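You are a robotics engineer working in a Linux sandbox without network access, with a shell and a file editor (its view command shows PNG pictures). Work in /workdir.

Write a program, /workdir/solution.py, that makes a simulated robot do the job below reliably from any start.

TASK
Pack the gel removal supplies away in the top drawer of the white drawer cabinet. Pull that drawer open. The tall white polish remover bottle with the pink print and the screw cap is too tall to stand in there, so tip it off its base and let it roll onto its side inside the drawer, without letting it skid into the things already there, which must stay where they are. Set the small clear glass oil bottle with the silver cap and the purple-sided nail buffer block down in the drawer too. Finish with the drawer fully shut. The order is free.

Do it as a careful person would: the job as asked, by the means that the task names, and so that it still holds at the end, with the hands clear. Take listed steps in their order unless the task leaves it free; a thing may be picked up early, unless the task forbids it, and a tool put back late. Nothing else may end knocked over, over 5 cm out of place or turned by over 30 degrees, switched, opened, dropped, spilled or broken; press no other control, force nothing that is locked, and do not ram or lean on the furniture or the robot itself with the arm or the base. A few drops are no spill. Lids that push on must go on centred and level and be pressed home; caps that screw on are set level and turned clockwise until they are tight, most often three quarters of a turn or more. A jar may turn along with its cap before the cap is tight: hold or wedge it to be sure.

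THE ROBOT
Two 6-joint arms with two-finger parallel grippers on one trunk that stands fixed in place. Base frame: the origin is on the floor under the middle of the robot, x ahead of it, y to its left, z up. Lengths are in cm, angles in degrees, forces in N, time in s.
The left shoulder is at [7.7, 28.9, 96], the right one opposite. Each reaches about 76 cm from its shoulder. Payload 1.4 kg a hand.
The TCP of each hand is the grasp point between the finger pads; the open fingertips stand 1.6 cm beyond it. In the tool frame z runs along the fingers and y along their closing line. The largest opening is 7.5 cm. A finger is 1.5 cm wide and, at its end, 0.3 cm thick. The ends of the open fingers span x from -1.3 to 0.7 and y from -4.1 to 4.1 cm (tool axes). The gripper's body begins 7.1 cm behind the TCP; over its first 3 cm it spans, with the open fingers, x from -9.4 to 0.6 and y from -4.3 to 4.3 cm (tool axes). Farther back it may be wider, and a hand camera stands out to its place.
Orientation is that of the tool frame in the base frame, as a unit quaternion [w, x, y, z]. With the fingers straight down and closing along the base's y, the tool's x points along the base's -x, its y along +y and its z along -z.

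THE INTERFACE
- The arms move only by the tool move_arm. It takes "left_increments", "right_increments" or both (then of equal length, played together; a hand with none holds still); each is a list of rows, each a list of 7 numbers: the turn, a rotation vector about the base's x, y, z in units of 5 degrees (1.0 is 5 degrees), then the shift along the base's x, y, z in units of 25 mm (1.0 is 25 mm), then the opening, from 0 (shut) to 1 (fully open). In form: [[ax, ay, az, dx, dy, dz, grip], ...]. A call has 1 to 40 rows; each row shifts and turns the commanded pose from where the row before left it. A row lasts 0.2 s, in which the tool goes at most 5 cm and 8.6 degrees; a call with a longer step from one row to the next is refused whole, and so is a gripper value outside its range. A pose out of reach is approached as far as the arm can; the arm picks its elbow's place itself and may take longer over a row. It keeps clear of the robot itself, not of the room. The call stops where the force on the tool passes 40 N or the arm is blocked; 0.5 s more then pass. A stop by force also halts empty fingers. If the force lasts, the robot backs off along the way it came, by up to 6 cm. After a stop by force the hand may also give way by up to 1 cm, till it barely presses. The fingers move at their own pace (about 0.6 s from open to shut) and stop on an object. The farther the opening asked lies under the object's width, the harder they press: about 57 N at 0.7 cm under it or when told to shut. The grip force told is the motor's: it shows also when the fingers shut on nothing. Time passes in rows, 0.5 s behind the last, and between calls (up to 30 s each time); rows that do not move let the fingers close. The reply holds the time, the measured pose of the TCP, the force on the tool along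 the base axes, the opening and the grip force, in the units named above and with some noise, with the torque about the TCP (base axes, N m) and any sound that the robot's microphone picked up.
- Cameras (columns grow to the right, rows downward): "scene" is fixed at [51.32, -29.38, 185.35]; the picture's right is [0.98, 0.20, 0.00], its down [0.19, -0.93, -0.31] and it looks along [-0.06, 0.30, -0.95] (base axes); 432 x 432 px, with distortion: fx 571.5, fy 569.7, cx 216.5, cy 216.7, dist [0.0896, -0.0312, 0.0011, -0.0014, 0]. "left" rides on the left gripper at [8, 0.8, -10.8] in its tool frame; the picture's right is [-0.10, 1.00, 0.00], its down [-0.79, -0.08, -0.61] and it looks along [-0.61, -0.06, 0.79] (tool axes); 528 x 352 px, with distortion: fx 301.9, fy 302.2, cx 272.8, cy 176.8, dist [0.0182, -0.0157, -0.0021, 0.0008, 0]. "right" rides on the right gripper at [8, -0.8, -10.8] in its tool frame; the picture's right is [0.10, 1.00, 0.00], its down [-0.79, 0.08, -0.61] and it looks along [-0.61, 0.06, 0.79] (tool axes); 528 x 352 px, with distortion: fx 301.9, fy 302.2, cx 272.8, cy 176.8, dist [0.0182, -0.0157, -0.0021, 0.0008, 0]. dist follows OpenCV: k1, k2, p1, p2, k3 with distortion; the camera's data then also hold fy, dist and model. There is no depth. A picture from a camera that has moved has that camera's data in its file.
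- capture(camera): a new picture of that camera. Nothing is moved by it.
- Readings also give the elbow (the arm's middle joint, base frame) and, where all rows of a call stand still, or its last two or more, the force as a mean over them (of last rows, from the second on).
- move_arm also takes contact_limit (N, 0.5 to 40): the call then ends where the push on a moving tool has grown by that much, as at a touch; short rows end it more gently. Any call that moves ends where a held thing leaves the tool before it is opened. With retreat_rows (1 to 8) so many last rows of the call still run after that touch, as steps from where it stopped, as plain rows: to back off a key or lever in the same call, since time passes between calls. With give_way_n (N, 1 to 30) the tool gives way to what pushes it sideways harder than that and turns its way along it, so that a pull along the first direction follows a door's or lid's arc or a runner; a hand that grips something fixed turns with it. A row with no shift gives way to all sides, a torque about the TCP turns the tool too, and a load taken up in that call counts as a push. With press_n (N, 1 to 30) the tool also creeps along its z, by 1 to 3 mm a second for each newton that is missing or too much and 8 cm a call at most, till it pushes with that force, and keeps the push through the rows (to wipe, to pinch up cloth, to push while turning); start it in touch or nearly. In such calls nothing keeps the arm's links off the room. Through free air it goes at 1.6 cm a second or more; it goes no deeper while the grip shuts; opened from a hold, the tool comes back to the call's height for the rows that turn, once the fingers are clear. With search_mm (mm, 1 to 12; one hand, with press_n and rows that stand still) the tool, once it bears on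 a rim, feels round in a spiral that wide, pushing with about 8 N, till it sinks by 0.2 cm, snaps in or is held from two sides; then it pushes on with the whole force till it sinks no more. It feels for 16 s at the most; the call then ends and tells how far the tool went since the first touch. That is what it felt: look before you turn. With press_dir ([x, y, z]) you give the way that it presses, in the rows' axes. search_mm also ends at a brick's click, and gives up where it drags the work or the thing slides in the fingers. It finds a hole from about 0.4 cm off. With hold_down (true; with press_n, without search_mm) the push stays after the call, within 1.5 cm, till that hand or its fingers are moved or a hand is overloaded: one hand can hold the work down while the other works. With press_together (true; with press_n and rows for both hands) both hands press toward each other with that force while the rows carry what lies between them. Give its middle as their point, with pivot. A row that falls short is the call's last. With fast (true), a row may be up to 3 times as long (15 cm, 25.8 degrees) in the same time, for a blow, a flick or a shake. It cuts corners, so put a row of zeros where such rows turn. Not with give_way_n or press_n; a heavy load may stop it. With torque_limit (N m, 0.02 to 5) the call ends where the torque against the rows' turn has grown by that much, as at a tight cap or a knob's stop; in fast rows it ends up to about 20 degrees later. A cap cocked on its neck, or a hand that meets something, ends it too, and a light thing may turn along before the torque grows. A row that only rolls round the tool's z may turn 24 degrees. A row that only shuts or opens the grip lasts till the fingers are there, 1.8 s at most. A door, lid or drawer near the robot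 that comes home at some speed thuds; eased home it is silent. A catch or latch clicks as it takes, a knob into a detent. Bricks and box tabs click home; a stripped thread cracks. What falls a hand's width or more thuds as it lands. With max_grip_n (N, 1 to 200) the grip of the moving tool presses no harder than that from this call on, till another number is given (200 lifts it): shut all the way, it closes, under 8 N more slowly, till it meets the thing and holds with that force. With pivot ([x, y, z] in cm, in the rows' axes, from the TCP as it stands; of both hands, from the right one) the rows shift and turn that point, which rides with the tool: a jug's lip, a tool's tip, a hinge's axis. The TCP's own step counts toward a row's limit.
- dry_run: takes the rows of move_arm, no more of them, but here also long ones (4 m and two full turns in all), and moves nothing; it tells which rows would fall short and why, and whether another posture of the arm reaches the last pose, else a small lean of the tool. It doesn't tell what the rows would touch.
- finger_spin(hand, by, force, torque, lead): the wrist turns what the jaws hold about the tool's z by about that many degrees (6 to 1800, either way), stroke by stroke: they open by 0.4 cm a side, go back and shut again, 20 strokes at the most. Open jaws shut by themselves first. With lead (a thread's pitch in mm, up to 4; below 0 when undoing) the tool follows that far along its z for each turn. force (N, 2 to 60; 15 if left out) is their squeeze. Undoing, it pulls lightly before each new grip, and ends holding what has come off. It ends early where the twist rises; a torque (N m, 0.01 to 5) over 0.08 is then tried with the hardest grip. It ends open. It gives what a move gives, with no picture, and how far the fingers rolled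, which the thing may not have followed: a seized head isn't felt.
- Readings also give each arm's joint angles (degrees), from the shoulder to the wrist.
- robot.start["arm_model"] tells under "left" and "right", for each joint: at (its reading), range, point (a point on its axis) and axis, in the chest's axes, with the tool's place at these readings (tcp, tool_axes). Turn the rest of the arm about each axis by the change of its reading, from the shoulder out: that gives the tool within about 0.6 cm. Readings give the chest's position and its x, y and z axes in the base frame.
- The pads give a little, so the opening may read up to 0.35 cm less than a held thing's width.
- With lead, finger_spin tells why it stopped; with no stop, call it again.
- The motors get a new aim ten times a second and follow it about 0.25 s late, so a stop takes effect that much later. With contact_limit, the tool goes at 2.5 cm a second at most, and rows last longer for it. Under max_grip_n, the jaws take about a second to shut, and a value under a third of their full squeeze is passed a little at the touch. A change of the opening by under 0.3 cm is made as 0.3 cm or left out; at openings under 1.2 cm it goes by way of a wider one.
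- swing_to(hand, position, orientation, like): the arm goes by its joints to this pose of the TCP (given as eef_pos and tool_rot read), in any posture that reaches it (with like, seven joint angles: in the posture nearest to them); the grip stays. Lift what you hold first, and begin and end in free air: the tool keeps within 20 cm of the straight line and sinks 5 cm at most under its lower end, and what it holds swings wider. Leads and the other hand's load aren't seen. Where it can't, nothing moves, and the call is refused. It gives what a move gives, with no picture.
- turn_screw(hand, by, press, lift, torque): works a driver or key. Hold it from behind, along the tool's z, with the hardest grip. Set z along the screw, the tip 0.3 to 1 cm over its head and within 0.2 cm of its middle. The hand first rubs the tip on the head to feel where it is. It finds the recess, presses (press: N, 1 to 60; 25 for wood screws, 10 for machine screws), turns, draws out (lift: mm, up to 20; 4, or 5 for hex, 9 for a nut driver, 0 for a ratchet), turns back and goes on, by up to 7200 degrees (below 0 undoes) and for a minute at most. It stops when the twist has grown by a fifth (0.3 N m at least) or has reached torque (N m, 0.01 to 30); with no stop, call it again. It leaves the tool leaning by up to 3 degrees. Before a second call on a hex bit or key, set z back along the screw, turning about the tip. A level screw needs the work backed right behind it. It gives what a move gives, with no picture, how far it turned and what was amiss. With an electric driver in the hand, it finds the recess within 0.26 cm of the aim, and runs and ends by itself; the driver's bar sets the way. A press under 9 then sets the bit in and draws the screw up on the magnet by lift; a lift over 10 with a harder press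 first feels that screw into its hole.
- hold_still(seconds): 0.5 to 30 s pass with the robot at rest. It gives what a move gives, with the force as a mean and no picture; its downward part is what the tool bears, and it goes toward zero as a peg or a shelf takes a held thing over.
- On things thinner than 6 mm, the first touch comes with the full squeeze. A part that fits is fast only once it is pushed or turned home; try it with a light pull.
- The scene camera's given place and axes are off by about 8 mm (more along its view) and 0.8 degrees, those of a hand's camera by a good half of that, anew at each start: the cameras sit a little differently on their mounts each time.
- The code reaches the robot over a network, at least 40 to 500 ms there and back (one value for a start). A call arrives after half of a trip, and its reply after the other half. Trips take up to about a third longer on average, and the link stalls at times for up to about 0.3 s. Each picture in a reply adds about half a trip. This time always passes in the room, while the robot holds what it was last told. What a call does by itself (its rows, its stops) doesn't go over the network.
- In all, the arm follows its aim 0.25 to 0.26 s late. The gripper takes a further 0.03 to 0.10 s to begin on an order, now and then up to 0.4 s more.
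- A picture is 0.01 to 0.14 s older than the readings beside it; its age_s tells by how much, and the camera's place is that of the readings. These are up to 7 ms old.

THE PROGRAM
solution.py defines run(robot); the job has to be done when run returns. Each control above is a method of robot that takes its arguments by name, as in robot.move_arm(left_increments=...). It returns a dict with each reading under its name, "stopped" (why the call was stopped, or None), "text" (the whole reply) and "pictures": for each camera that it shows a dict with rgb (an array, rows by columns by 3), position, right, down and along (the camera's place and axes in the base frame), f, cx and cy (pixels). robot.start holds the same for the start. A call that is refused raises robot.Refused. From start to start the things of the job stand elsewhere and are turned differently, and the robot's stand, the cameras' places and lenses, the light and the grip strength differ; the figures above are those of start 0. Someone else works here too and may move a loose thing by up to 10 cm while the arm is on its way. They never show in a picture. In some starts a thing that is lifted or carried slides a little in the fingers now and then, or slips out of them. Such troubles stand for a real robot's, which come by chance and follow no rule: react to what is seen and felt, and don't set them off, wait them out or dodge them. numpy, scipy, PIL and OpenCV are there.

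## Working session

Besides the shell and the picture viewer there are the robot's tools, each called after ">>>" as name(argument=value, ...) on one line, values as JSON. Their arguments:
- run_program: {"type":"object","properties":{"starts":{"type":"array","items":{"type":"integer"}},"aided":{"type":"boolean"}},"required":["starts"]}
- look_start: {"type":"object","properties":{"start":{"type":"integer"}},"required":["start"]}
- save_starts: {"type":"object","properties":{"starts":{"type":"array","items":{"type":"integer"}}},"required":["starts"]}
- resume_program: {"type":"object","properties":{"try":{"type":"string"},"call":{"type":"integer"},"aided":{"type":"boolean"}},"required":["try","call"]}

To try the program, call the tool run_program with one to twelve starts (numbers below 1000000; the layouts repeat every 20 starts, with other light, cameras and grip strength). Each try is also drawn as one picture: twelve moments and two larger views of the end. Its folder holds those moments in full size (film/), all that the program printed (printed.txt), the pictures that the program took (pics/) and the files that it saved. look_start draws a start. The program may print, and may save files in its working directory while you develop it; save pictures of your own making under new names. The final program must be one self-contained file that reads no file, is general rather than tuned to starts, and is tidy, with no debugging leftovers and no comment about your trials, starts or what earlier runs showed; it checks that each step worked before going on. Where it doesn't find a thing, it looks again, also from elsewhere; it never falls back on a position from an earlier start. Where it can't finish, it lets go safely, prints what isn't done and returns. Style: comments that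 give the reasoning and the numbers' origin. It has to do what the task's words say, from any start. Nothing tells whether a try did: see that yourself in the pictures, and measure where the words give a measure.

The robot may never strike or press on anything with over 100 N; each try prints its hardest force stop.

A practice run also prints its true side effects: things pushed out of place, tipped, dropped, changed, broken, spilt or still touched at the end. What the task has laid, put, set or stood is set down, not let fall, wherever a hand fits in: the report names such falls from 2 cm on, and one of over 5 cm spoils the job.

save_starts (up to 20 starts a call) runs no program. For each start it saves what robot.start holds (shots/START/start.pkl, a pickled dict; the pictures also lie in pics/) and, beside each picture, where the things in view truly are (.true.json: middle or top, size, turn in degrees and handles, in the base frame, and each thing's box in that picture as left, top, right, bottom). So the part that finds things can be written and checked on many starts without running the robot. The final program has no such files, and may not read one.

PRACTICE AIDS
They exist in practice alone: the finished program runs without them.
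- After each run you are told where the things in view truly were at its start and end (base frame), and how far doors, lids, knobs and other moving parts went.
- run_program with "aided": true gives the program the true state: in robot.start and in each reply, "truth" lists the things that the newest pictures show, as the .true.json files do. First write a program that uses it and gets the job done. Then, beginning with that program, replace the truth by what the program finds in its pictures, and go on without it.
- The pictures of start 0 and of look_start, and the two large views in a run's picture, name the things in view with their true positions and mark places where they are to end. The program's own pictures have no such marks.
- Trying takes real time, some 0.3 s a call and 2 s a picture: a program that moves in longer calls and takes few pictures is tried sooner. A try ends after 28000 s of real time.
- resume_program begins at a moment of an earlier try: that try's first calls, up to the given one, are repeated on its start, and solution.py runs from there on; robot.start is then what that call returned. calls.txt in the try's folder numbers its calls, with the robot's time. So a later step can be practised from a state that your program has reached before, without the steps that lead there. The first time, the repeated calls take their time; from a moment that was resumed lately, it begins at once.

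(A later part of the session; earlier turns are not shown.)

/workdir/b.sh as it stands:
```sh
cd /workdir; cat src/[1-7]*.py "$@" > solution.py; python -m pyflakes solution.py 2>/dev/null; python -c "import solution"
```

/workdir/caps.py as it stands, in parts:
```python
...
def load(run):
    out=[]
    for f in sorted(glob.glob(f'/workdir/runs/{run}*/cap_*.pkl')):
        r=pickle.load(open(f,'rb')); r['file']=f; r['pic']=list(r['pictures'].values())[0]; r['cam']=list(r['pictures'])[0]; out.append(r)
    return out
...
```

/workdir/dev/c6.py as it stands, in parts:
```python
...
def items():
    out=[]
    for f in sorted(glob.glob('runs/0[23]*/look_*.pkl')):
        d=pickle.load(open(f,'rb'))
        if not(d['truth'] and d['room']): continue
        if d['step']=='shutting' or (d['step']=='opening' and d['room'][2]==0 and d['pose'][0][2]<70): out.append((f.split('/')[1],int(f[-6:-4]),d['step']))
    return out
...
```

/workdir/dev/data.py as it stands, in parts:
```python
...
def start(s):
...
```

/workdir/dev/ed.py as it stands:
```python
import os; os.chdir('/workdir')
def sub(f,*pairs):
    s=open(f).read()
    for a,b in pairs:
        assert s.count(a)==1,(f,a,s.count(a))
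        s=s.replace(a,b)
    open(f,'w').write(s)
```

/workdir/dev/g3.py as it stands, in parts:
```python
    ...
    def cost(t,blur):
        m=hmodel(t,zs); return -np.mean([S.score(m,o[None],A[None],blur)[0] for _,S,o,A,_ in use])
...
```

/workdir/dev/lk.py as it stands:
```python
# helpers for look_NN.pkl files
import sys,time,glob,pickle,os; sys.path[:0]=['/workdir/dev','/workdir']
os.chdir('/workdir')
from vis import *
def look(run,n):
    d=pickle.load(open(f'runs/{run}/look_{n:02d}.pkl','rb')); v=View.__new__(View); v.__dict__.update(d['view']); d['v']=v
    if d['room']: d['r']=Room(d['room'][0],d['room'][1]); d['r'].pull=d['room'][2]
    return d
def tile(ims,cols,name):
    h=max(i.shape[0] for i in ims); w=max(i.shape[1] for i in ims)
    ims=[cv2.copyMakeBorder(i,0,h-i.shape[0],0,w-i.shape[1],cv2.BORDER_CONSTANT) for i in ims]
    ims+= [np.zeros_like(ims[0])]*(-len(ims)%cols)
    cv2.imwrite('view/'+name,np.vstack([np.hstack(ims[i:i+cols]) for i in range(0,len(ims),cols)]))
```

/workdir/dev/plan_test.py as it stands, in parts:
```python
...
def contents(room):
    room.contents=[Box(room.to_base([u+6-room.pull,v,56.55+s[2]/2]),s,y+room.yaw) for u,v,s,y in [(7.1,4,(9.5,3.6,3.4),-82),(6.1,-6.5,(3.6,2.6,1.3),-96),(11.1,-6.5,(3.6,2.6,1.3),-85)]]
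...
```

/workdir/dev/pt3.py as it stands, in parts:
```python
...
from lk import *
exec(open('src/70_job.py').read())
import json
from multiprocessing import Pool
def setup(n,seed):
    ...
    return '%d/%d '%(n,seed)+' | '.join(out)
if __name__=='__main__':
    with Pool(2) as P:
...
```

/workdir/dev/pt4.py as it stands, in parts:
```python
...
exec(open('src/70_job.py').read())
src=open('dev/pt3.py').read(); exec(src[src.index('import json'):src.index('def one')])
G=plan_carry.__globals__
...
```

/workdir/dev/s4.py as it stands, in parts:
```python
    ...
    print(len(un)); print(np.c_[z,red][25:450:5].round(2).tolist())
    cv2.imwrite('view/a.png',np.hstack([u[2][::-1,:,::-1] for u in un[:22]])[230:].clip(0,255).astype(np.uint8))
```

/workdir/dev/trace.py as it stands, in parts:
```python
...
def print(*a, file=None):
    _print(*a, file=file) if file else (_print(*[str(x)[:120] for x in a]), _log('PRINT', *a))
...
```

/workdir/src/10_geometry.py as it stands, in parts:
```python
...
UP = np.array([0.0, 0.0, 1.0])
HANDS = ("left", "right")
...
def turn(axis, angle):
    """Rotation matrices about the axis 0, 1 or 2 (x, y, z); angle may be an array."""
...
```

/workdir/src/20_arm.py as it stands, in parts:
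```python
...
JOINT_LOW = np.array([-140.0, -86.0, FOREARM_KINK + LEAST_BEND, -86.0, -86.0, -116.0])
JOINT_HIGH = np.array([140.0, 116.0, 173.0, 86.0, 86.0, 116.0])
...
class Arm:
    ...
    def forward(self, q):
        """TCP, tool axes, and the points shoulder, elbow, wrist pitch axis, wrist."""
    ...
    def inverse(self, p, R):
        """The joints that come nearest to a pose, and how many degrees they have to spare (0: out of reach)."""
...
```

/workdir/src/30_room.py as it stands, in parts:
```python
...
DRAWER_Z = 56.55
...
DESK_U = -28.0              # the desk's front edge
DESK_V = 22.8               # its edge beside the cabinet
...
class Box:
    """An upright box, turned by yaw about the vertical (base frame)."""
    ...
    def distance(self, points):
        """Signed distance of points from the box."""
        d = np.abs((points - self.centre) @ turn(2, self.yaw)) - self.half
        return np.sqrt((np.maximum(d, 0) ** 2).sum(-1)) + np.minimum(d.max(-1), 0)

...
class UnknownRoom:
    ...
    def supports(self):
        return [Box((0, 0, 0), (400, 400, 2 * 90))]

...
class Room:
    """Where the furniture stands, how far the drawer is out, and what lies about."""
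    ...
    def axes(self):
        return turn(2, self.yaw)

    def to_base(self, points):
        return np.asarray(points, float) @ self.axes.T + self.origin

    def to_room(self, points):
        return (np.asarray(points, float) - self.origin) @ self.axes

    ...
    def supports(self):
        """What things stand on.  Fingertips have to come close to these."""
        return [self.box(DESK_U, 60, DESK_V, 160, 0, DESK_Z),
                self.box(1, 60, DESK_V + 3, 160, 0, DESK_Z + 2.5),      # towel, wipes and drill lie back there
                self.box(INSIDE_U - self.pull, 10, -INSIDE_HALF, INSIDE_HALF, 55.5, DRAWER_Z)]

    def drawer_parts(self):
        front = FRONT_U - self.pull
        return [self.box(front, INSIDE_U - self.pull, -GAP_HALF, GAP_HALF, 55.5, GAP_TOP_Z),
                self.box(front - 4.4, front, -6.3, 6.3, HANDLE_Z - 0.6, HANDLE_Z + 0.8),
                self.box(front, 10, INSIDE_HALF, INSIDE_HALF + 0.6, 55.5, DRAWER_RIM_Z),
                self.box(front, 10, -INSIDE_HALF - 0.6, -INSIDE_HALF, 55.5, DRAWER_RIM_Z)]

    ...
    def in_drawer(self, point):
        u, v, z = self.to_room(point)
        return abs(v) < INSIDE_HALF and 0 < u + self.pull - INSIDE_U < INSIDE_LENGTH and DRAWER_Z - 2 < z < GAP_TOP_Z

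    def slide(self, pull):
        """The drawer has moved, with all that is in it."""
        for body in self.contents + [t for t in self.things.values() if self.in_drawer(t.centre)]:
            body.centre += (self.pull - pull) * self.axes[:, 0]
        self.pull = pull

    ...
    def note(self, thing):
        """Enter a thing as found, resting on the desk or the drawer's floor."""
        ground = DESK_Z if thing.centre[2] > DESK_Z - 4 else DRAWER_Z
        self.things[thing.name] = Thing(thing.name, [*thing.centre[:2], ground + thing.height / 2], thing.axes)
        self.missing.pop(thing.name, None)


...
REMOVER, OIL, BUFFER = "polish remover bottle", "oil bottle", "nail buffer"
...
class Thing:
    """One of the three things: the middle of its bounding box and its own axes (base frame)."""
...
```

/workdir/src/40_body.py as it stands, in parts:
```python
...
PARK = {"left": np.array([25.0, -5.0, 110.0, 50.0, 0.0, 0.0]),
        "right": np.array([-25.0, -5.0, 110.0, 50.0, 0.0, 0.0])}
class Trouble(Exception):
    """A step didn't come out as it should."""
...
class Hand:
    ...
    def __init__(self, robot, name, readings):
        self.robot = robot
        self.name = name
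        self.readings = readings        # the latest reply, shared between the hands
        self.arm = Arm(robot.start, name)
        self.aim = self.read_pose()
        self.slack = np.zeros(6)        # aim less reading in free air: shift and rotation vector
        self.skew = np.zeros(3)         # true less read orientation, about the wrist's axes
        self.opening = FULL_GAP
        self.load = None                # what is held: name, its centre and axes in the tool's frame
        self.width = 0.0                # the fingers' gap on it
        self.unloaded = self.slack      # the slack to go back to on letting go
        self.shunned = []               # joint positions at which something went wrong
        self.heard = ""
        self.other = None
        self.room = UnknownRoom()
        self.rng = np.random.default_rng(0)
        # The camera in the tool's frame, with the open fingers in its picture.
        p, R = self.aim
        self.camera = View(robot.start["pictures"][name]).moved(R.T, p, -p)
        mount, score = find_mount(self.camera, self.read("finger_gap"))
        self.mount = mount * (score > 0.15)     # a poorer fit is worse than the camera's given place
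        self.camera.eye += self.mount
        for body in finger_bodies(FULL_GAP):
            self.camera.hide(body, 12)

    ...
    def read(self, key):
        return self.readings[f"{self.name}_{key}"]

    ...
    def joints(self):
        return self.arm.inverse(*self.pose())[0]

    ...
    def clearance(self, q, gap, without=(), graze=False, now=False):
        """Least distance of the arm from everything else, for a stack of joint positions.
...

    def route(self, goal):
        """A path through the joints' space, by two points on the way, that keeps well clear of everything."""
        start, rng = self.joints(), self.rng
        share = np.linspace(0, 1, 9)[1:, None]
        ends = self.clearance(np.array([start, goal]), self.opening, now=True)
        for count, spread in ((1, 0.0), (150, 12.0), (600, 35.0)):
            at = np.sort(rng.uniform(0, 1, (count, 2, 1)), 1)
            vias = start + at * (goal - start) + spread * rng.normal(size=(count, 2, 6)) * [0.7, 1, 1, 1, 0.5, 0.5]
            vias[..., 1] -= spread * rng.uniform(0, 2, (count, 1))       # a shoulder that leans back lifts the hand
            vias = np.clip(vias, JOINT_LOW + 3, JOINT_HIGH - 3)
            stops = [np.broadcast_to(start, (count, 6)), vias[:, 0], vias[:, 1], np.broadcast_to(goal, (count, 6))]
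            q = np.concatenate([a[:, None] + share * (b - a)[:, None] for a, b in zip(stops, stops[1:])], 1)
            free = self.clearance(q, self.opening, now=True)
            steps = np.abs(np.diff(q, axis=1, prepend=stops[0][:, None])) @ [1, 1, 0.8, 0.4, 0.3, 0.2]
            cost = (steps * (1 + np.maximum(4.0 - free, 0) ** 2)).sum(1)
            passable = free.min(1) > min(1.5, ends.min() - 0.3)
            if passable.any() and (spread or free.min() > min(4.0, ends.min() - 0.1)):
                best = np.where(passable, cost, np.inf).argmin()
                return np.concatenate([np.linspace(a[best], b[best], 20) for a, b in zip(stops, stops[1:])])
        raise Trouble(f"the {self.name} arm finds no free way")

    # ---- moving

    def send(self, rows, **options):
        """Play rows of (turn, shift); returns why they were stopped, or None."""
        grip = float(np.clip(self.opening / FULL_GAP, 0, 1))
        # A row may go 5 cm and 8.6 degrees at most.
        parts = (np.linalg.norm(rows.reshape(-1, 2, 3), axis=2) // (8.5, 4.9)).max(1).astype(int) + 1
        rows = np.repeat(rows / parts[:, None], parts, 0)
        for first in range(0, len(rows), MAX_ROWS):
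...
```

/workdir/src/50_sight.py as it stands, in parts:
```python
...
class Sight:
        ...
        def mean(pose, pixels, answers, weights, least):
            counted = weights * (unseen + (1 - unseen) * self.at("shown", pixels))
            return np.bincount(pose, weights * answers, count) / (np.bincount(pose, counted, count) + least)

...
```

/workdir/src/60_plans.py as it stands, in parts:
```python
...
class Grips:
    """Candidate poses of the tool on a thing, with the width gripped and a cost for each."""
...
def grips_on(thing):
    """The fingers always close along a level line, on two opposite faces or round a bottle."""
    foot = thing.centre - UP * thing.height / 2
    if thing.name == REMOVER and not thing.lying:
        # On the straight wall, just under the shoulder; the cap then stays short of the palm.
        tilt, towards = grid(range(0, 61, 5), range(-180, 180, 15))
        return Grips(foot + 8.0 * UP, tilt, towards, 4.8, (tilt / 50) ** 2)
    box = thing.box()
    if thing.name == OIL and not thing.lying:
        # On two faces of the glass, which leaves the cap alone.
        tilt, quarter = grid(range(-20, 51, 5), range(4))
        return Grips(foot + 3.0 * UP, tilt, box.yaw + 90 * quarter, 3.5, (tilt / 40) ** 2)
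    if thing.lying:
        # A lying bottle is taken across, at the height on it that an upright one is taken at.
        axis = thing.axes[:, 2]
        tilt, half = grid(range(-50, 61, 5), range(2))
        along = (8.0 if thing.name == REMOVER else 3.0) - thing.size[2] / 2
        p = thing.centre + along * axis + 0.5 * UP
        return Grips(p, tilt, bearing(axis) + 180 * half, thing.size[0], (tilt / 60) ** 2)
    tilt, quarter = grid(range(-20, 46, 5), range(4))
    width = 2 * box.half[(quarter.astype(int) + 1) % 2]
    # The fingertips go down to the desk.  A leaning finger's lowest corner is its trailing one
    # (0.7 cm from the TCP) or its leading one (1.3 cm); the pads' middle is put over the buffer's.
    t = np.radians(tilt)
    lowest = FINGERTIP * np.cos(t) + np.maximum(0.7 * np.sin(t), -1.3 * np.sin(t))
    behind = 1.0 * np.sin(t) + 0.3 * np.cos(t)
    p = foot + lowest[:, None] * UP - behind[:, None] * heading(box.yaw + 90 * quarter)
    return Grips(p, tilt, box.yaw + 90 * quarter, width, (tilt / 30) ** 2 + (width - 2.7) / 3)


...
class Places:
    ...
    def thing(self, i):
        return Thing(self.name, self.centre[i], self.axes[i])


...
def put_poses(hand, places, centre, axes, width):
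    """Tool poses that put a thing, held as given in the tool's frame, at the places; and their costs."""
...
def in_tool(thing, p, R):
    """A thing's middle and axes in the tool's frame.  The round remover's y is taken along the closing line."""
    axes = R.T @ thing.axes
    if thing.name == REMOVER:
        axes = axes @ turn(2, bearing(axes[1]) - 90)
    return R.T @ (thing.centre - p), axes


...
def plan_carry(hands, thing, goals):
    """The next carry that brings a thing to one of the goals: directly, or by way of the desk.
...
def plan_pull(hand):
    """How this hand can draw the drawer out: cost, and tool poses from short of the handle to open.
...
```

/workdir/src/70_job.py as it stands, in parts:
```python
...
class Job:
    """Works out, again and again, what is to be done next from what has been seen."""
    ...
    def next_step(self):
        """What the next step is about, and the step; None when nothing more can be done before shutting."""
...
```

```bash
cd /workdir && export OMP_NUM_THREADS=1 OPENBLAS_NUM_THREADS=1; timeout 570 python dev/pt4.py "range(20)" "(1,)" "(8.0,)"
```

```text
0/1 pol l c0.5 t30 | nai r c3.1 t40 | oil l c6.6 t40  cpu 4
1/1 pol l c0.6 t35 | oil l c8.0 t50 | nai l>desk c8.6 t0 | nai r c0.4 t20  cpu 37
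2/1 pol l c0.4 t25 | nai r c2.8 t40 | oil l c2.5 t30  cpu 4
3/1 pol l c2.2 t15 | nai l c3.5 t25 | oil l c6.0 t50  cpu 10
4/1 pol l c0.4 t25 | nai r c3.9 t40 | oil l c3.1 t35  cpu 4
5/1 pol l c0.2 t15 | nai l c3.3 t30 | oil l c4.4 t15  cpu 4
6/1 pol l c0.4 t25 | nai r c5.2 t45 | oil l c3.1 t35  cpu 3
7/1 pol l c0.3 t20 | nai l c3.8 t30 | oil l c6.1 t15  cpu 10
8/1 pol l c0.5 t30 | oil l c5.2 t40 | nai l>desk c10.4 t0 | nai r c2.0 t30  cpu 20
9/1 pol l c0.3 t20 | nai l c2.2 t25 | oil l c5.7 t45  cpu 10
10/1 pol r c0.6 t35 | nai r c3.3 t40 | oil l>desk c8.6 t0 | oil r c0.4 t25  cpu 16
11/1 pol l>desk c8.7 t20 | pol r c0.3 t20 | nai r c4.2 t40 | oil l>desk c8.6 t10 | oil r c0.2 t20  cpu 15
12/1 pol l c0.5 t30 | nai r c3.9 t40 | oil l c7.3 t45  cpu 4
13/1 pol l c0.4 t25 | nai l c4.0 t30 | oil l c6.6 t0  cpu 9
14/1 pol l c0.3 t20 | nai l c2.0 t20 | oil l c3.7 t45  cpu 11
15/1 pol l>desk c12.5 t5 lean90 | pol l c1.5 t30 | nai l c0.3 t0 | oil l c0.2 t15  cpu 13
16/1 pol l c0.3 t20 | nai l c4.3 t30 | oil l c6.0 t15  cpu 10
17/1 pol l c0.5 t30 | nai l>desk c9.0 t10 | nai r c0.4 t20 | oil l>desk c8.9 t0 | oil r c0.7 t30  cpu 44
18/1 pol l c0.6 t35 | nai l>desk c8.9 t0 | nai r c0.4 t20 | oil l>desk c8.9 t0 | oil r c0.7 t30  cpu 43
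19/1 pol l c0.5 t30 | nai r c1.0 t30 | oil l c6.6 t45  cpu 5
RELAY 8.0 relays {'pol': 2, 'oil': 4, 'nai': 4}
```

```bash
cd /workdir && cat src/20_arm.py && cat > dev/pt5.py <<'EOF'
# offline: collect loaded-route problems (start pose, goal pose, room) for all layouts
from lk import *
exec(open('src/70_job.py').read())
src=open('dev/pt3.py').read(); exec(src[src.index('import json'):src.index('def one')])
def one(a):
    n,seed=a; j,rng=setup(n,seed); room=j.room; out=[]
    P=[plan_pull(h) for h in j.hands]; c,p,R=min(P,key=lambda x:x[0]); room.slide(-room.to_room(p[-1])[0]-.5)
    for u,v,a,b in (17.3,-6.3,4.4,3.4),(13.4,3.9,4.2,10.3),(12.3,-6.3,3.4,4.3):
        room.contents.append(Box(room.to_base([u-room.pull,v,DRAWER_Z+1.75]),(a,b,3.5),room.yaw))
    j.opened=True
    def tip():
        t=room.things[REMOVER]; room.note(Thing(REMOVER,t.centre+8*room.axes[:,0]+rng.uniform(-1,3)*room.axes[:,1],room.axes@turn(1,90)))
    def carry(name,c):
        ce,ax=in_tool(room.things.pop(name),c.p,c.R); p,R,cost=put_poses(c.hand,c.places,ce,ax,c.width); i=cost.argmin(); t=c.places.thing(i)
        out.append(dict(n=n,seed=seed,hand=c.hand.name,load=(name,ce,ax),a=(c.p+5*UP,c.R),b=(p[i]+9*UP,R[i]),origin=room.origin,yaw=room.yaw,pull=room.pull,things={k:(x.centre,x.axes) for k,x in room.things.items()},contents=[(b.centre,2*b.half,b.yaw) for b in room.contents]))
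        room.note(t)
        if room.in_drawer(t.centre): j.set_down.add(name)
    def doubt(name): j.failures[name]=99
    j.tip=tip; j.carry=carry; j.doubt=doubt
    for _ in range(12):
        s=j.next_step()
        if not s: break
        s[1]()
    return out
if __name__=='__main__':
    with Pool(2) as P: pickle.dump(sum(P.map(one,[(n,1) for n in range(20)],1),[]),open('dev/routes.pkl','wb'))
EOF
export OMP_NUM_THREADS=1 OPENBLAS_NUM_THREADS=1; timeout 570 python dev/pt5.py
```

```text
# --------------------------------------------------------------------------
# The arms.  Link lengths are those of robot.start["arm_model"].
# --------------------------------------------------------------------------

SHOULDER_Z = 96.0
SHOULDER_OUT = 2.0                          # from the first joint's axis to the second's
UPPER_ARM = 26.4
FOREARM = np.hypot(24.5, 6.0)
FOREARM_KINK = np.degrees(np.arctan2(6.0, 24.5))
WRIST_LINK = 7.4
WRIST_TO_TCP = np.array([4.4, 0.0, 16.63])  # tool axes
FLANGE = turn(1, 90.0)                      # the tool's axes with the arm pointing ahead

# Joints as used here: bearing, shoulder, elbow, wrist pitch, wrist swing, roll.
# They stay 2 degrees or more inside their ranges.  The elbow stays bent, which leaves 0.8 cm of reach
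# in hand: a straight arm can't be steered along its length, and reads forces far too high.
LEAST_BEND = 20.0
JOINT_LOW = np.array([-140.0, -86.0, FOREARM_KINK + LEAST_BEND, -86.0, -86.0, -116.0])
JOINT_HIGH = np.array([140.0, 116.0, 173.0, 86.0, 86.0, 116.0])

# A finger's corners in the tool's frame: x, z and how thick it is there.
FINGER = [(-1.3, 1.6, 0.3), (0.7, 1.6, 0.3), (0.7, -5.2, 2.6), (0.7, -7.1, 2.6), (-9.4, -5.2, 2.6), (-9.4, -7.1, 2.6)]


def finger_bodies(gap):
    """The corners of the two fingers and of the palm (tool frame)."""
    fingers = [[(x, s * (gap / 2 + y), z) for x, z, thick in FINGER for y in (0, thick)] for s in (-1, 1)]
    return [np.array(f) for f in fingers] + [np.stack(grid((-9.4, 0.6), (-6.5, 6.5), (-6.7, -8.0)), -1)]


class Arm:
    """Closed-form kinematics of one arm, over stacks of poses (base frame)."""

    def __init__(self, start, hand):
        self.hand = hand
        self.side = 1.0 if hand == "left" else -1.0
        foot = np.add(start["arm_model"][hand]["point"][0], start["chest position"])
        self.foot = np.array([foot[0], foot[1], SHOULDER_Z])

    def forward(self, q):
        """TCP, tool axes, and the points shoulder, elbow, wrist pitch axis, wrist."""
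        q = np.asarray(q, float)
        out = heading(q[..., 0])

        def link(length, from_vertical):
            a = np.radians(from_vertical)[..., None]
            return length * (np.sin(a) * out + np.cos(a) * UP)

        pitch = q[..., 1] + q[..., 2] + q[..., 3]
        shoulder = self.foot + SHOULDER_OUT * out
        elbow = shoulder + link(UPPER_ARM, q[..., 1])
        knuckle = elbow + link(FOREARM, q[..., 1] + q[..., 2] - FOREARM_KINK)
        wrist = knuckle + link(WRIST_LINK, pitch)
        R = turn(2, q[..., 0]) @ turn(1, pitch - 90) @ turn(2, q[..., 4]) @ turn(0, q[..., 5]) @ FLANGE
        return wrist + R @ WRIST_TO_TCP, R, (shoulder, elbow, knuckle, wrist)

    def inverse(self, p, R):
        """The joints that come nearest to a pose, and how many degrees they have to spare (0: out of reach)."""
        wrist = p - R @ WRIST_TO_TCP - self.foot
        way = bearing(wrist)
        M = turn(2, -way) @ R @ FLANGE.T
        swing = np.degrees(np.arcsin(np.clip(M[..., 1, 0], -1, 1)))
        droop = np.arctan2(-M[..., 2, 0], M[..., 0, 0])
        roll = np.degrees(np.arctan2(-M[..., 1, 2], M[..., 1, 1]))
        x = np.hypot(wrist[..., 0], wrist[..., 1]) - SHOULDER_OUT - WRIST_LINK * np.cos(droop)
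        z = wrist[..., 2] + WRIST_LINK * np.sin(droop)
        cosine = (x * x + z * z - UPPER_ARM ** 2 - FOREARM ** 2) / (2 * UPPER_ARM * FOREARM)
        bend = np.arccos(np.clip(cosine, -1, np.cos(np.radians(LEAST_BEND))))
        lift = np.degrees(np.arctan2(x, z) - np.arctan2(FOREARM * np.sin(bend), UPPER_ARM + FOREARM * np.cos(bend)))
        elbow = np.degrees(bend) + FOREARM_KINK
        pitch = wrap(np.degrees(droop) + 90 - lift - elbow)
        q = np.clip(np.stack(np.broadcast_arrays(way, lift, elbow, pitch, swing, roll), -1), JOINT_LOW, JOINT_HIGH)
        return q, np.minimum(q - JOINT_LOW, JOINT_HIGH - q).min(-1).round(6)

    def balls(self, q, gap):
        """The arm as balls: centres, radii, and how many of the first ones are fingertips.

        The hand's measures are those of the data sheet and of its outline in the cameras.
        """
        p, R, (shoulder, elbow, knuckle, wrist) = self.forward(q)
        tips, hand = [], []
        for s in (-1, 1):
            y = s * gap / 2
            tips += [(x, y + s * 0.2, 1.3, 0.3) for x in (-1.0, 0.4)]
            tips += [(x, y + s * 0.35, 0.0, 0.4) for x in (-2.2, -1.0, 0.3)]
            hand += [(x, y + s * 0.6, -2.0, 0.7) for x in (-3.7, -1.9, 0.0)]
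            hand += [(x, y + s * 0.9, -4.3, 1.0) for x in (-6.0, -3.2, -0.3)]
            hand += [(x, y + s * 1.2, -6.4, 1.4) for x in (-8.3, -5.6, -3.0, -0.6)]
        hand += [(x, y, -8.7, 1.6) for x in (-7.9, -4.4, -0.9) for y in (-3.0, 0.0, 3.0)]
        hand += [(-4.4, 0.0, z, 3.1) for z in (-11.5, -14.5, -17.5)]
        hand += [(x, 0.0, -12.0, 0.7) for x in (0.5, 2.0, 3.5, 5.0, 6.5)]      # the camera's stalk
        hand += [(8.7, 0.8 * self.side, -11.7, 1.9)]                            # the camera
        local = np.array(tips + hand)
        centres = [p[..., None, :] + local[:, :3] @ np.swapaxes(R, -1, -2)]
        radii = list(local[:, 3])
        motor = np.cross(unit(wrist - knuckle), np.cross(UP, heading(np.asarray(q)[..., 0])))
        links = [(wrist + 6.8 * motor, 4.3), (knuckle + 3.0 * motor, 4.0)]
        links += [(knuckle + f * (elbow - knuckle), 4.2) for f in np.linspace(0, 1, 6)]
        links += [(elbow + f * (shoulder - elbow), 4.2) for f in (0.2, 0.4)]
        centres += [c[..., None, :] for c, _ in links]
        radii += [r for _, r in links]
        return np.concatenate(centres, -2), np.array(radii), len(tips)
```

```bash
cd /workdir && cat > dev/rt.py <<'EOF'
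# offline: statistics of loaded routes
from lk import *
exec(open('src/70_job.py').read())
from multiprocessing import Pool
cases=pickle.load(open('dev/routes.pkl','rb'))
def prep(c):
    s=pickle.load(open(f"shots/{c['n']}/start.pkl",'rb'))
    G=plan_carry.__globals__; G['find_mount']=lambda v,g:(np.zeros(3),0)
    j=Job(type('R',(),{'start':s})()); room=Room(c['origin'],c['yaw']); room.pull=c['pull']
    room.things={k:Thing(k,*x) for k,x in c['things'].items()}; room.contents=[Box(*b) for b in c['contents']]
    for h in j.hands: h.room=room
    h=j.hands[HANDS.index(c['hand'])]; h.load=c['load']; h.opening=0
    qa=h.arm.inverse(*c['a'])[0]; h.joints=lambda:qa; h.other.joints=lambda:PARK[h.other.name]
    return h,room
def one(c):
    h,room=prep(c); t0=time.process_time()
    try: q=h.route(h.arm.inverse(*c['b'])[0])
    except Trouble: return None
    dt=time.process_time()-t0
    p,R,_=h.arm.forward(q); x=room.to_room(p+R@c['load'][1]); ds=np.linalg.norm(np.diff(x,axis=0),axis=1); m=x[1:]
    desk=(m[:,0]>DESK_U+1)&(m[:,1]>DESK_V+1); dr=(abs(m[:,1])<13)&(m[:,0]>7-room.pull)
    tilt=np.degrees(np.arccos(np.clip((R@c['load'][2])[:,2,2],-1,1)))
    return ds.sum(),np.linalg.norm(x[-1]-x[0]),x[:,2].max()-x[0,2],ds[~desk&~dr].sum(),h.clearance(q,0,now=True).min(),np.abs(tilt-tilt[0]).max() if tilt[0]<20 and tilt[-1]<20 else 0,dt,x
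if __name__=='__main__':
    with Pool(2) as P: R=P.map(one,cases,1)
    print('failed',sum(r is None for r in R)); A=np.array([r[:7] for r in R if r])
    np.set_printoptions(precision=1,suppress=True)
    print('      length straight rise overfloor clear tilt cpu'); print('mean',A.mean(0)); print('max ',A.max(0)); print('min ',A.min(0))
    im=np.full((500,1000,3),255,np.uint8)
    def px(u,v): return int(330-v*5),int(120-u*8)
    def pz(v,z): return int(850-v*5),int(480-(z-55)*9)
    cv2.rectangle(im,px(DESK_U,DESK_V),px(15,66),(200,200,200),-1); cv2.rectangle(im,px(-30,-14),px(4,14),(220,200,180),-1)
    cv2.rectangle(im,pz(DESK_V,76),pz(66,72),(200,200,200),-1); cv2.rectangle(im,pz(-14,56),pz(14,64),(220,200,180),-1)
    for c,r in zip(cases,R):
        if r:
            col={REMOVER:(0,0,255),OIL:(0,150,0),BUFFER:(255,0,0)}[c['load'][0]]
            cv2.polylines(im,[np.array([px(*a[:2]) for a in r[7]])],False,col); cv2.polylines(im,[np.array([pz(*a[1:]) for a in r[7]])],False,col)
    cv2.imwrite('view/a.png',im)
EOF
export OMP_NUM_THREADS=1 OPENBLAS_NUM_THREADS=1; timeout 570 python dev/rt.py
```

```text
failed 0
      length straight rise overfloor clear tilt cpu
mean [48.3 33.3  7.3 10.3  3.4 13.1  0.3]
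max  [108.5  62.6  30.9  35.6   3.8  42.3   0.5]
min  [6.6 6.6 0.2 0.  1.4 0.  0. ]
```

View /workdir/view/a.png

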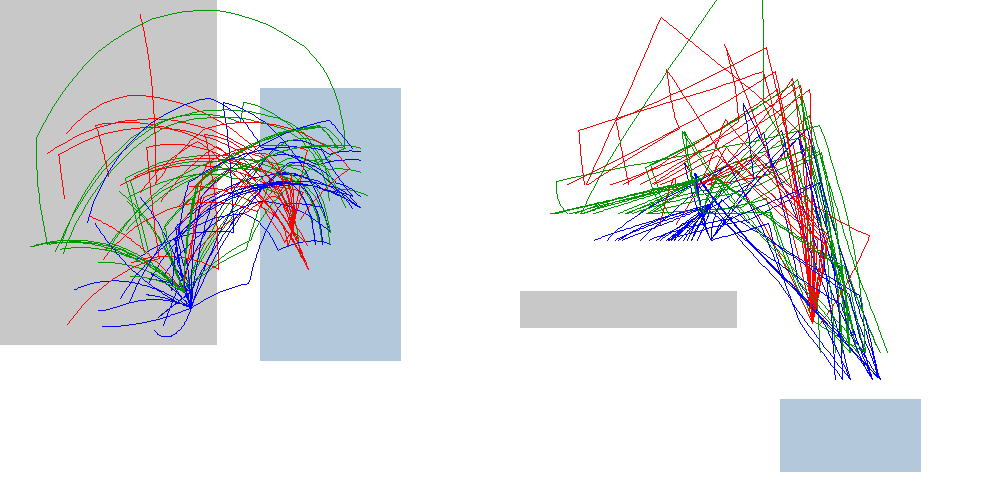

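```bash
cd /workdir && cat > /tmp/ed3.py <<'EOF'
import sys; sys.path.insert(0,'/workdir/dev')
from ed import sub
s=open('/workdir/src/40_body.py').read()
a=s.index('    def route(self, goal):'); b=s.index('    # ---- moving')
s=s[:a]+'''    def route_costs(self, q, least):
        """Length of paths through the joints' space, counted many times over where room is short."""
        free = self.clearance(q, self.opening, now=True)
        steps = np.abs(np.diff(q, axis=1)) @ [1, 1, 0.8, 0.4, 0.3, 0.2]
        cost = steps * (1 + np.maximum(4.0 - free[:, 1:], 0) ** 2)
        if self.load:
            # What is carried should have little way to fall: it goes low, and over desk or drawer where it can.
            p, R, _ = self.arm.forward(q)
            middle = p + R @ self.load[1]
            cost += np.linalg.norm(np.diff(middle, axis=1), axis=-1) * (2 + self.room.drop(middle[:, 1:]) / 5)
        return np.where(free.min(1) > least, cost.sum(1), np.inf), free.min()

    def route(self, goal):
        """A path through the joints' space, by two points on the way, that keeps well clear of everything."""
        start, rng = self.joints(), self.rng
        ends = self.clearance(np.array([start, goal]), self.opening, now=True).min()

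        def paths(vias, count):
            stops = np.broadcast_arrays(start, vias[..., 0, :], vias[..., 1, :], goal)
            return np.concatenate([np.linspace(a, b, count, axis=-2) for a, b in zip(stops, stops[1:])], -2)

        # First straight; then at random, more widely while nothing is free; then ever closer round the best so far.
        best, least = None, min(1.5, ends - 0.3)
        for count, spread in (1, 0.0), (150, 12.0), (600, 35.0), (100, 10.0), (100, 6.0), (100, 4.0), (100, 2.0):
            vias = spread * rng.normal(size=(count, 2, 6)) * [0.7, 1, 1, 1, 0.5, 0.5]
            if spread > 10 or not spread:
                if best is not None and spread > 20:
                    continue
                vias += start + np.sort(rng.uniform(0, 1, (count, 2, 1)), 1) * (goal - start)
                vias[..., 1] -= spread * rng.uniform(0, 2, (count, 1))      # a shoulder that leans back lifts the hand
            elif best is None:
                break
            else:
                vias = best + vias * rng.uniform(0, 1, (count, 2, 1)) * (np.arange(count) > 0)[:, None, None]
            vias = np.clip(vias, JOINT_LOW + 3, JOINT_HIGH - 3)
            costs, free = self.route_costs(paths(vias, 9), least)
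            if not spread:
                if free > min(4.0, ends - 0.1) and not self.load:
                    return paths(vias[0], 20)
            elif np.isfinite(costs).any():
                best = vias[costs.argmin()]
        if best is None:
            raise Trouble(f"the {self.name} arm finds no free way")
        return paths(best, 20)

'''+s[b:]
open('/workdir/src/40_body.py','w').write(s)
sub('/workdir/src/30_room.py',
('''    def drawer_parts(self):
''','''    def drop(self, points):
        """How far points lie over what is under them: a support, or else the floor."""
        ground = [np.where(b.distance(points * (1, 1, 0) + b.centre * UP) < 0, b.centre[2] + b.half[2], 0.0)
                  for b in self.supports()]
        return points[..., 2] - np.max(ground, 0)

    def drawer_parts(self):
'''))
EOF
python /tmp/ed3.py; export OMP_NUM_THREADS=1 OPENBLAS_NUM_THREADS=1; sh b.sh dev/trace.py; timeout 570 python dev/rt.py
```

```text
failed 0
      length straight rise overfloor clear tilt cpu
mean [37.4 33.3  1.9  9.   3.2  7.7  1.5]
max  [78.8 62.6  4.3 16.1  3.8 20.3  1.7]
min  [8.2 6.6 0.  0.  1.4 0.  1.3]
```

View /workdir/view/a.png

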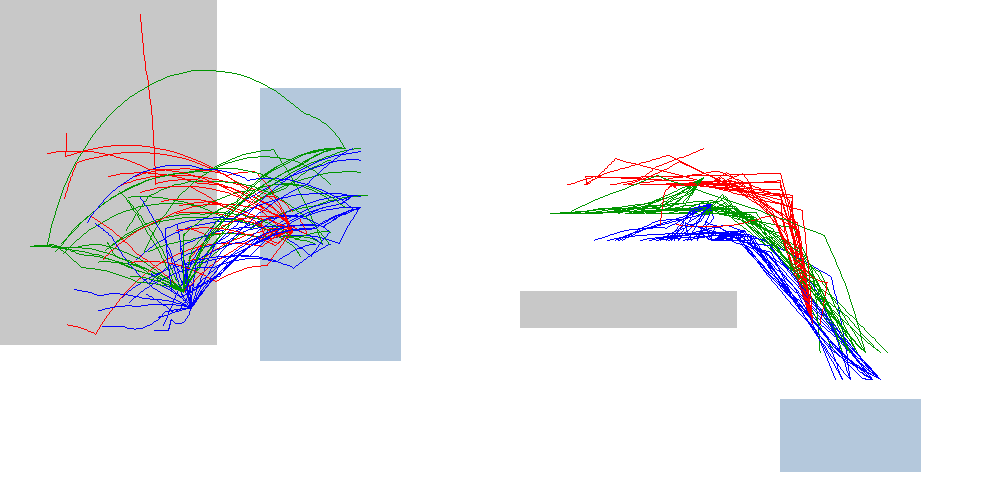

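```bash
cd /workdir && cat > /tmp/ed4.py <<'EOF'
import sys; sys.path.insert(0,'/workdir/dev')
from ed import sub
s=open('/workdir/src/40_body.py').read()
a=s.index('    def route(self, goal):'); b=s.index('    # ---- moving')
s=s[:a]+'''    def route(self, goal):
        """A path through the joints' space, by two points on the way, that keeps well clear of everything."""
        start, rng = self.joints(), self.rng
        least = min(1.5, self.clearance(np.array([start, goal]), self.opening, now=True).min() - 0.3)

        def paths(vias, count):
            stops = np.broadcast_arrays(start, vias[..., 0, :], vias[..., 1, :], goal)
            return np.concatenate([np.linspace(a, b, count, axis=-2) for a, b in zip(stops, stops[1:])], -2)

        def best_near(vias, count, spread, lift=0.0):
            scatter = rng.normal(size=(count, 2, 6)) * [0.7, 1, 1, 1, 0.5, 0.5]
            scatter[..., 1] -= rng.uniform(0, lift, (count, 1))     # a shoulder that leans back lifts the hand
            scatter[0] = 0
            vias = np.clip(vias + spread * scatter, JOINT_LOW + 3, JOINT_HIGH - 3)
            costs = self.route_costs(paths(vias, 9), least)
            return vias[costs.argmin()], costs.min()

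        for count, spread in (150, 12.0), (600, 35.0):
            straight = start + np.sort(rng.uniform(0, 1, (count, 2, 1)), 1) * (goal - start)
            best, cost = best_near(straight, count, spread, 2.0)
            if np.isfinite(cost):
                break
        else:
            raise Trouble(f"the {self.name} arm finds no free way")
        for spread in (10.0, 6.0, 4.0, 2.0) if self.load else ():
            best, cost = best_near(best, 100, spread * rng.uniform(0, 1, (100, 2, 1)))
        return paths(best, 20)

'''+s[b:]
open('/workdir/src/40_body.py','w').write(s)
sub('/workdir/src/40_body.py',('cost.sum(1), np.inf), free.min()','cost.sum(1), np.inf)'))
sub('/workdir/src/60_plans.py',
('''        # On two faces of the glass, which leaves the cap alone.
''','''        # On two faces of the glass, which leaves the cap alone; so low that all of the pads bear on it.
'''),
('Grips(foot + 3.0 * UP, tilt','Grips(foot + 2.7 * UP, tilt'),
('(8.0 if thing.name == REMOVER else 3.0)','(8.0 if thing.name == REMOVER else 2.7)'))
EOF
python /tmp/ed4.py; export OMP_NUM_THREADS=1 OPENBLAS_NUM_THREADS=1; sh b.sh dev/trace.py; timeout 570 python dev/rt.py; python - <<'EOF'
import glob,json,collections,numpy as np
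D=collections.defaultdict(list)
for n in range(20):
    T=[]
    for f in glob.glob(f'/workdir/shots/{n}/pics/*.true.json'):
        x=json.load(open(f)); T+=x if isinstance(x,list) else next(v for v in x.values() if isinstance(v,list))
    d=next(x for x in T if x['name']=='top drawer'); o=np.array(d['handles'][0])*(1,1,0); a=-np.array(d['axis']); M=np.array([a,[-a[1],a[0],0],[0,0,1]])
    for x in T:
        c=x.get('centre') or x.get('top')
        if c and c[2]>70: D[x['name'],tuple(x.get('size',()))].append(M@(np.array(c)-o))
for k,v in D.items():
    v=np.array(v); print(k,len(v),v.min(0).round(),v.max(0).round())
EOF
```

```text
failed 0
      length straight rise overfloor clear tilt cpu
mean [37.2 33.3  1.9  9.1  3.3  9.7  1.6]
max  [77.7 62.6  8.2 15.2  3.8 21.3  1.7]
min  [7.8 6.6 0.  0.  1.4 0.  1.4]
('polish remover bottle', (4.8, 4.8, 13.3)) 60 [-25.  28.  78.] [13. 57. 83.]
('cuticle oil bottle', (3.5, 3.5, 5.2)) 60 [-20.  37.  79.] [-9. 59. 79.]
('nail buffer', (3.6, 2.7, 1.3)) 60 [-25.  31.  77.] [-10.  50.  77.]
('oil brush cap', (1.7, 1.7, 6.0)) 60 [-20.  37.  80.] [-9. 59. 80.]
('lid', (2.8, 2.8, 1.8)) 60 [-25.  28.  78.] [17. 57. 89.]
('desk towel', ()) 15 [ 6. 32. 76.] [ 6. 32. 76.]
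('lint-free wipe', ()) 18 [ 3. 44. 76.] [ 5. 53. 76.]
('handpiece rest', (3.6, 8.0, 1.9)) 3 [20. 41. 77.] [20. 41. 77.]
('nail drill handpiece', (1.9, 1.9, 11.8)) 3 [20. 41. 78.] [20. 41. 78.]
```

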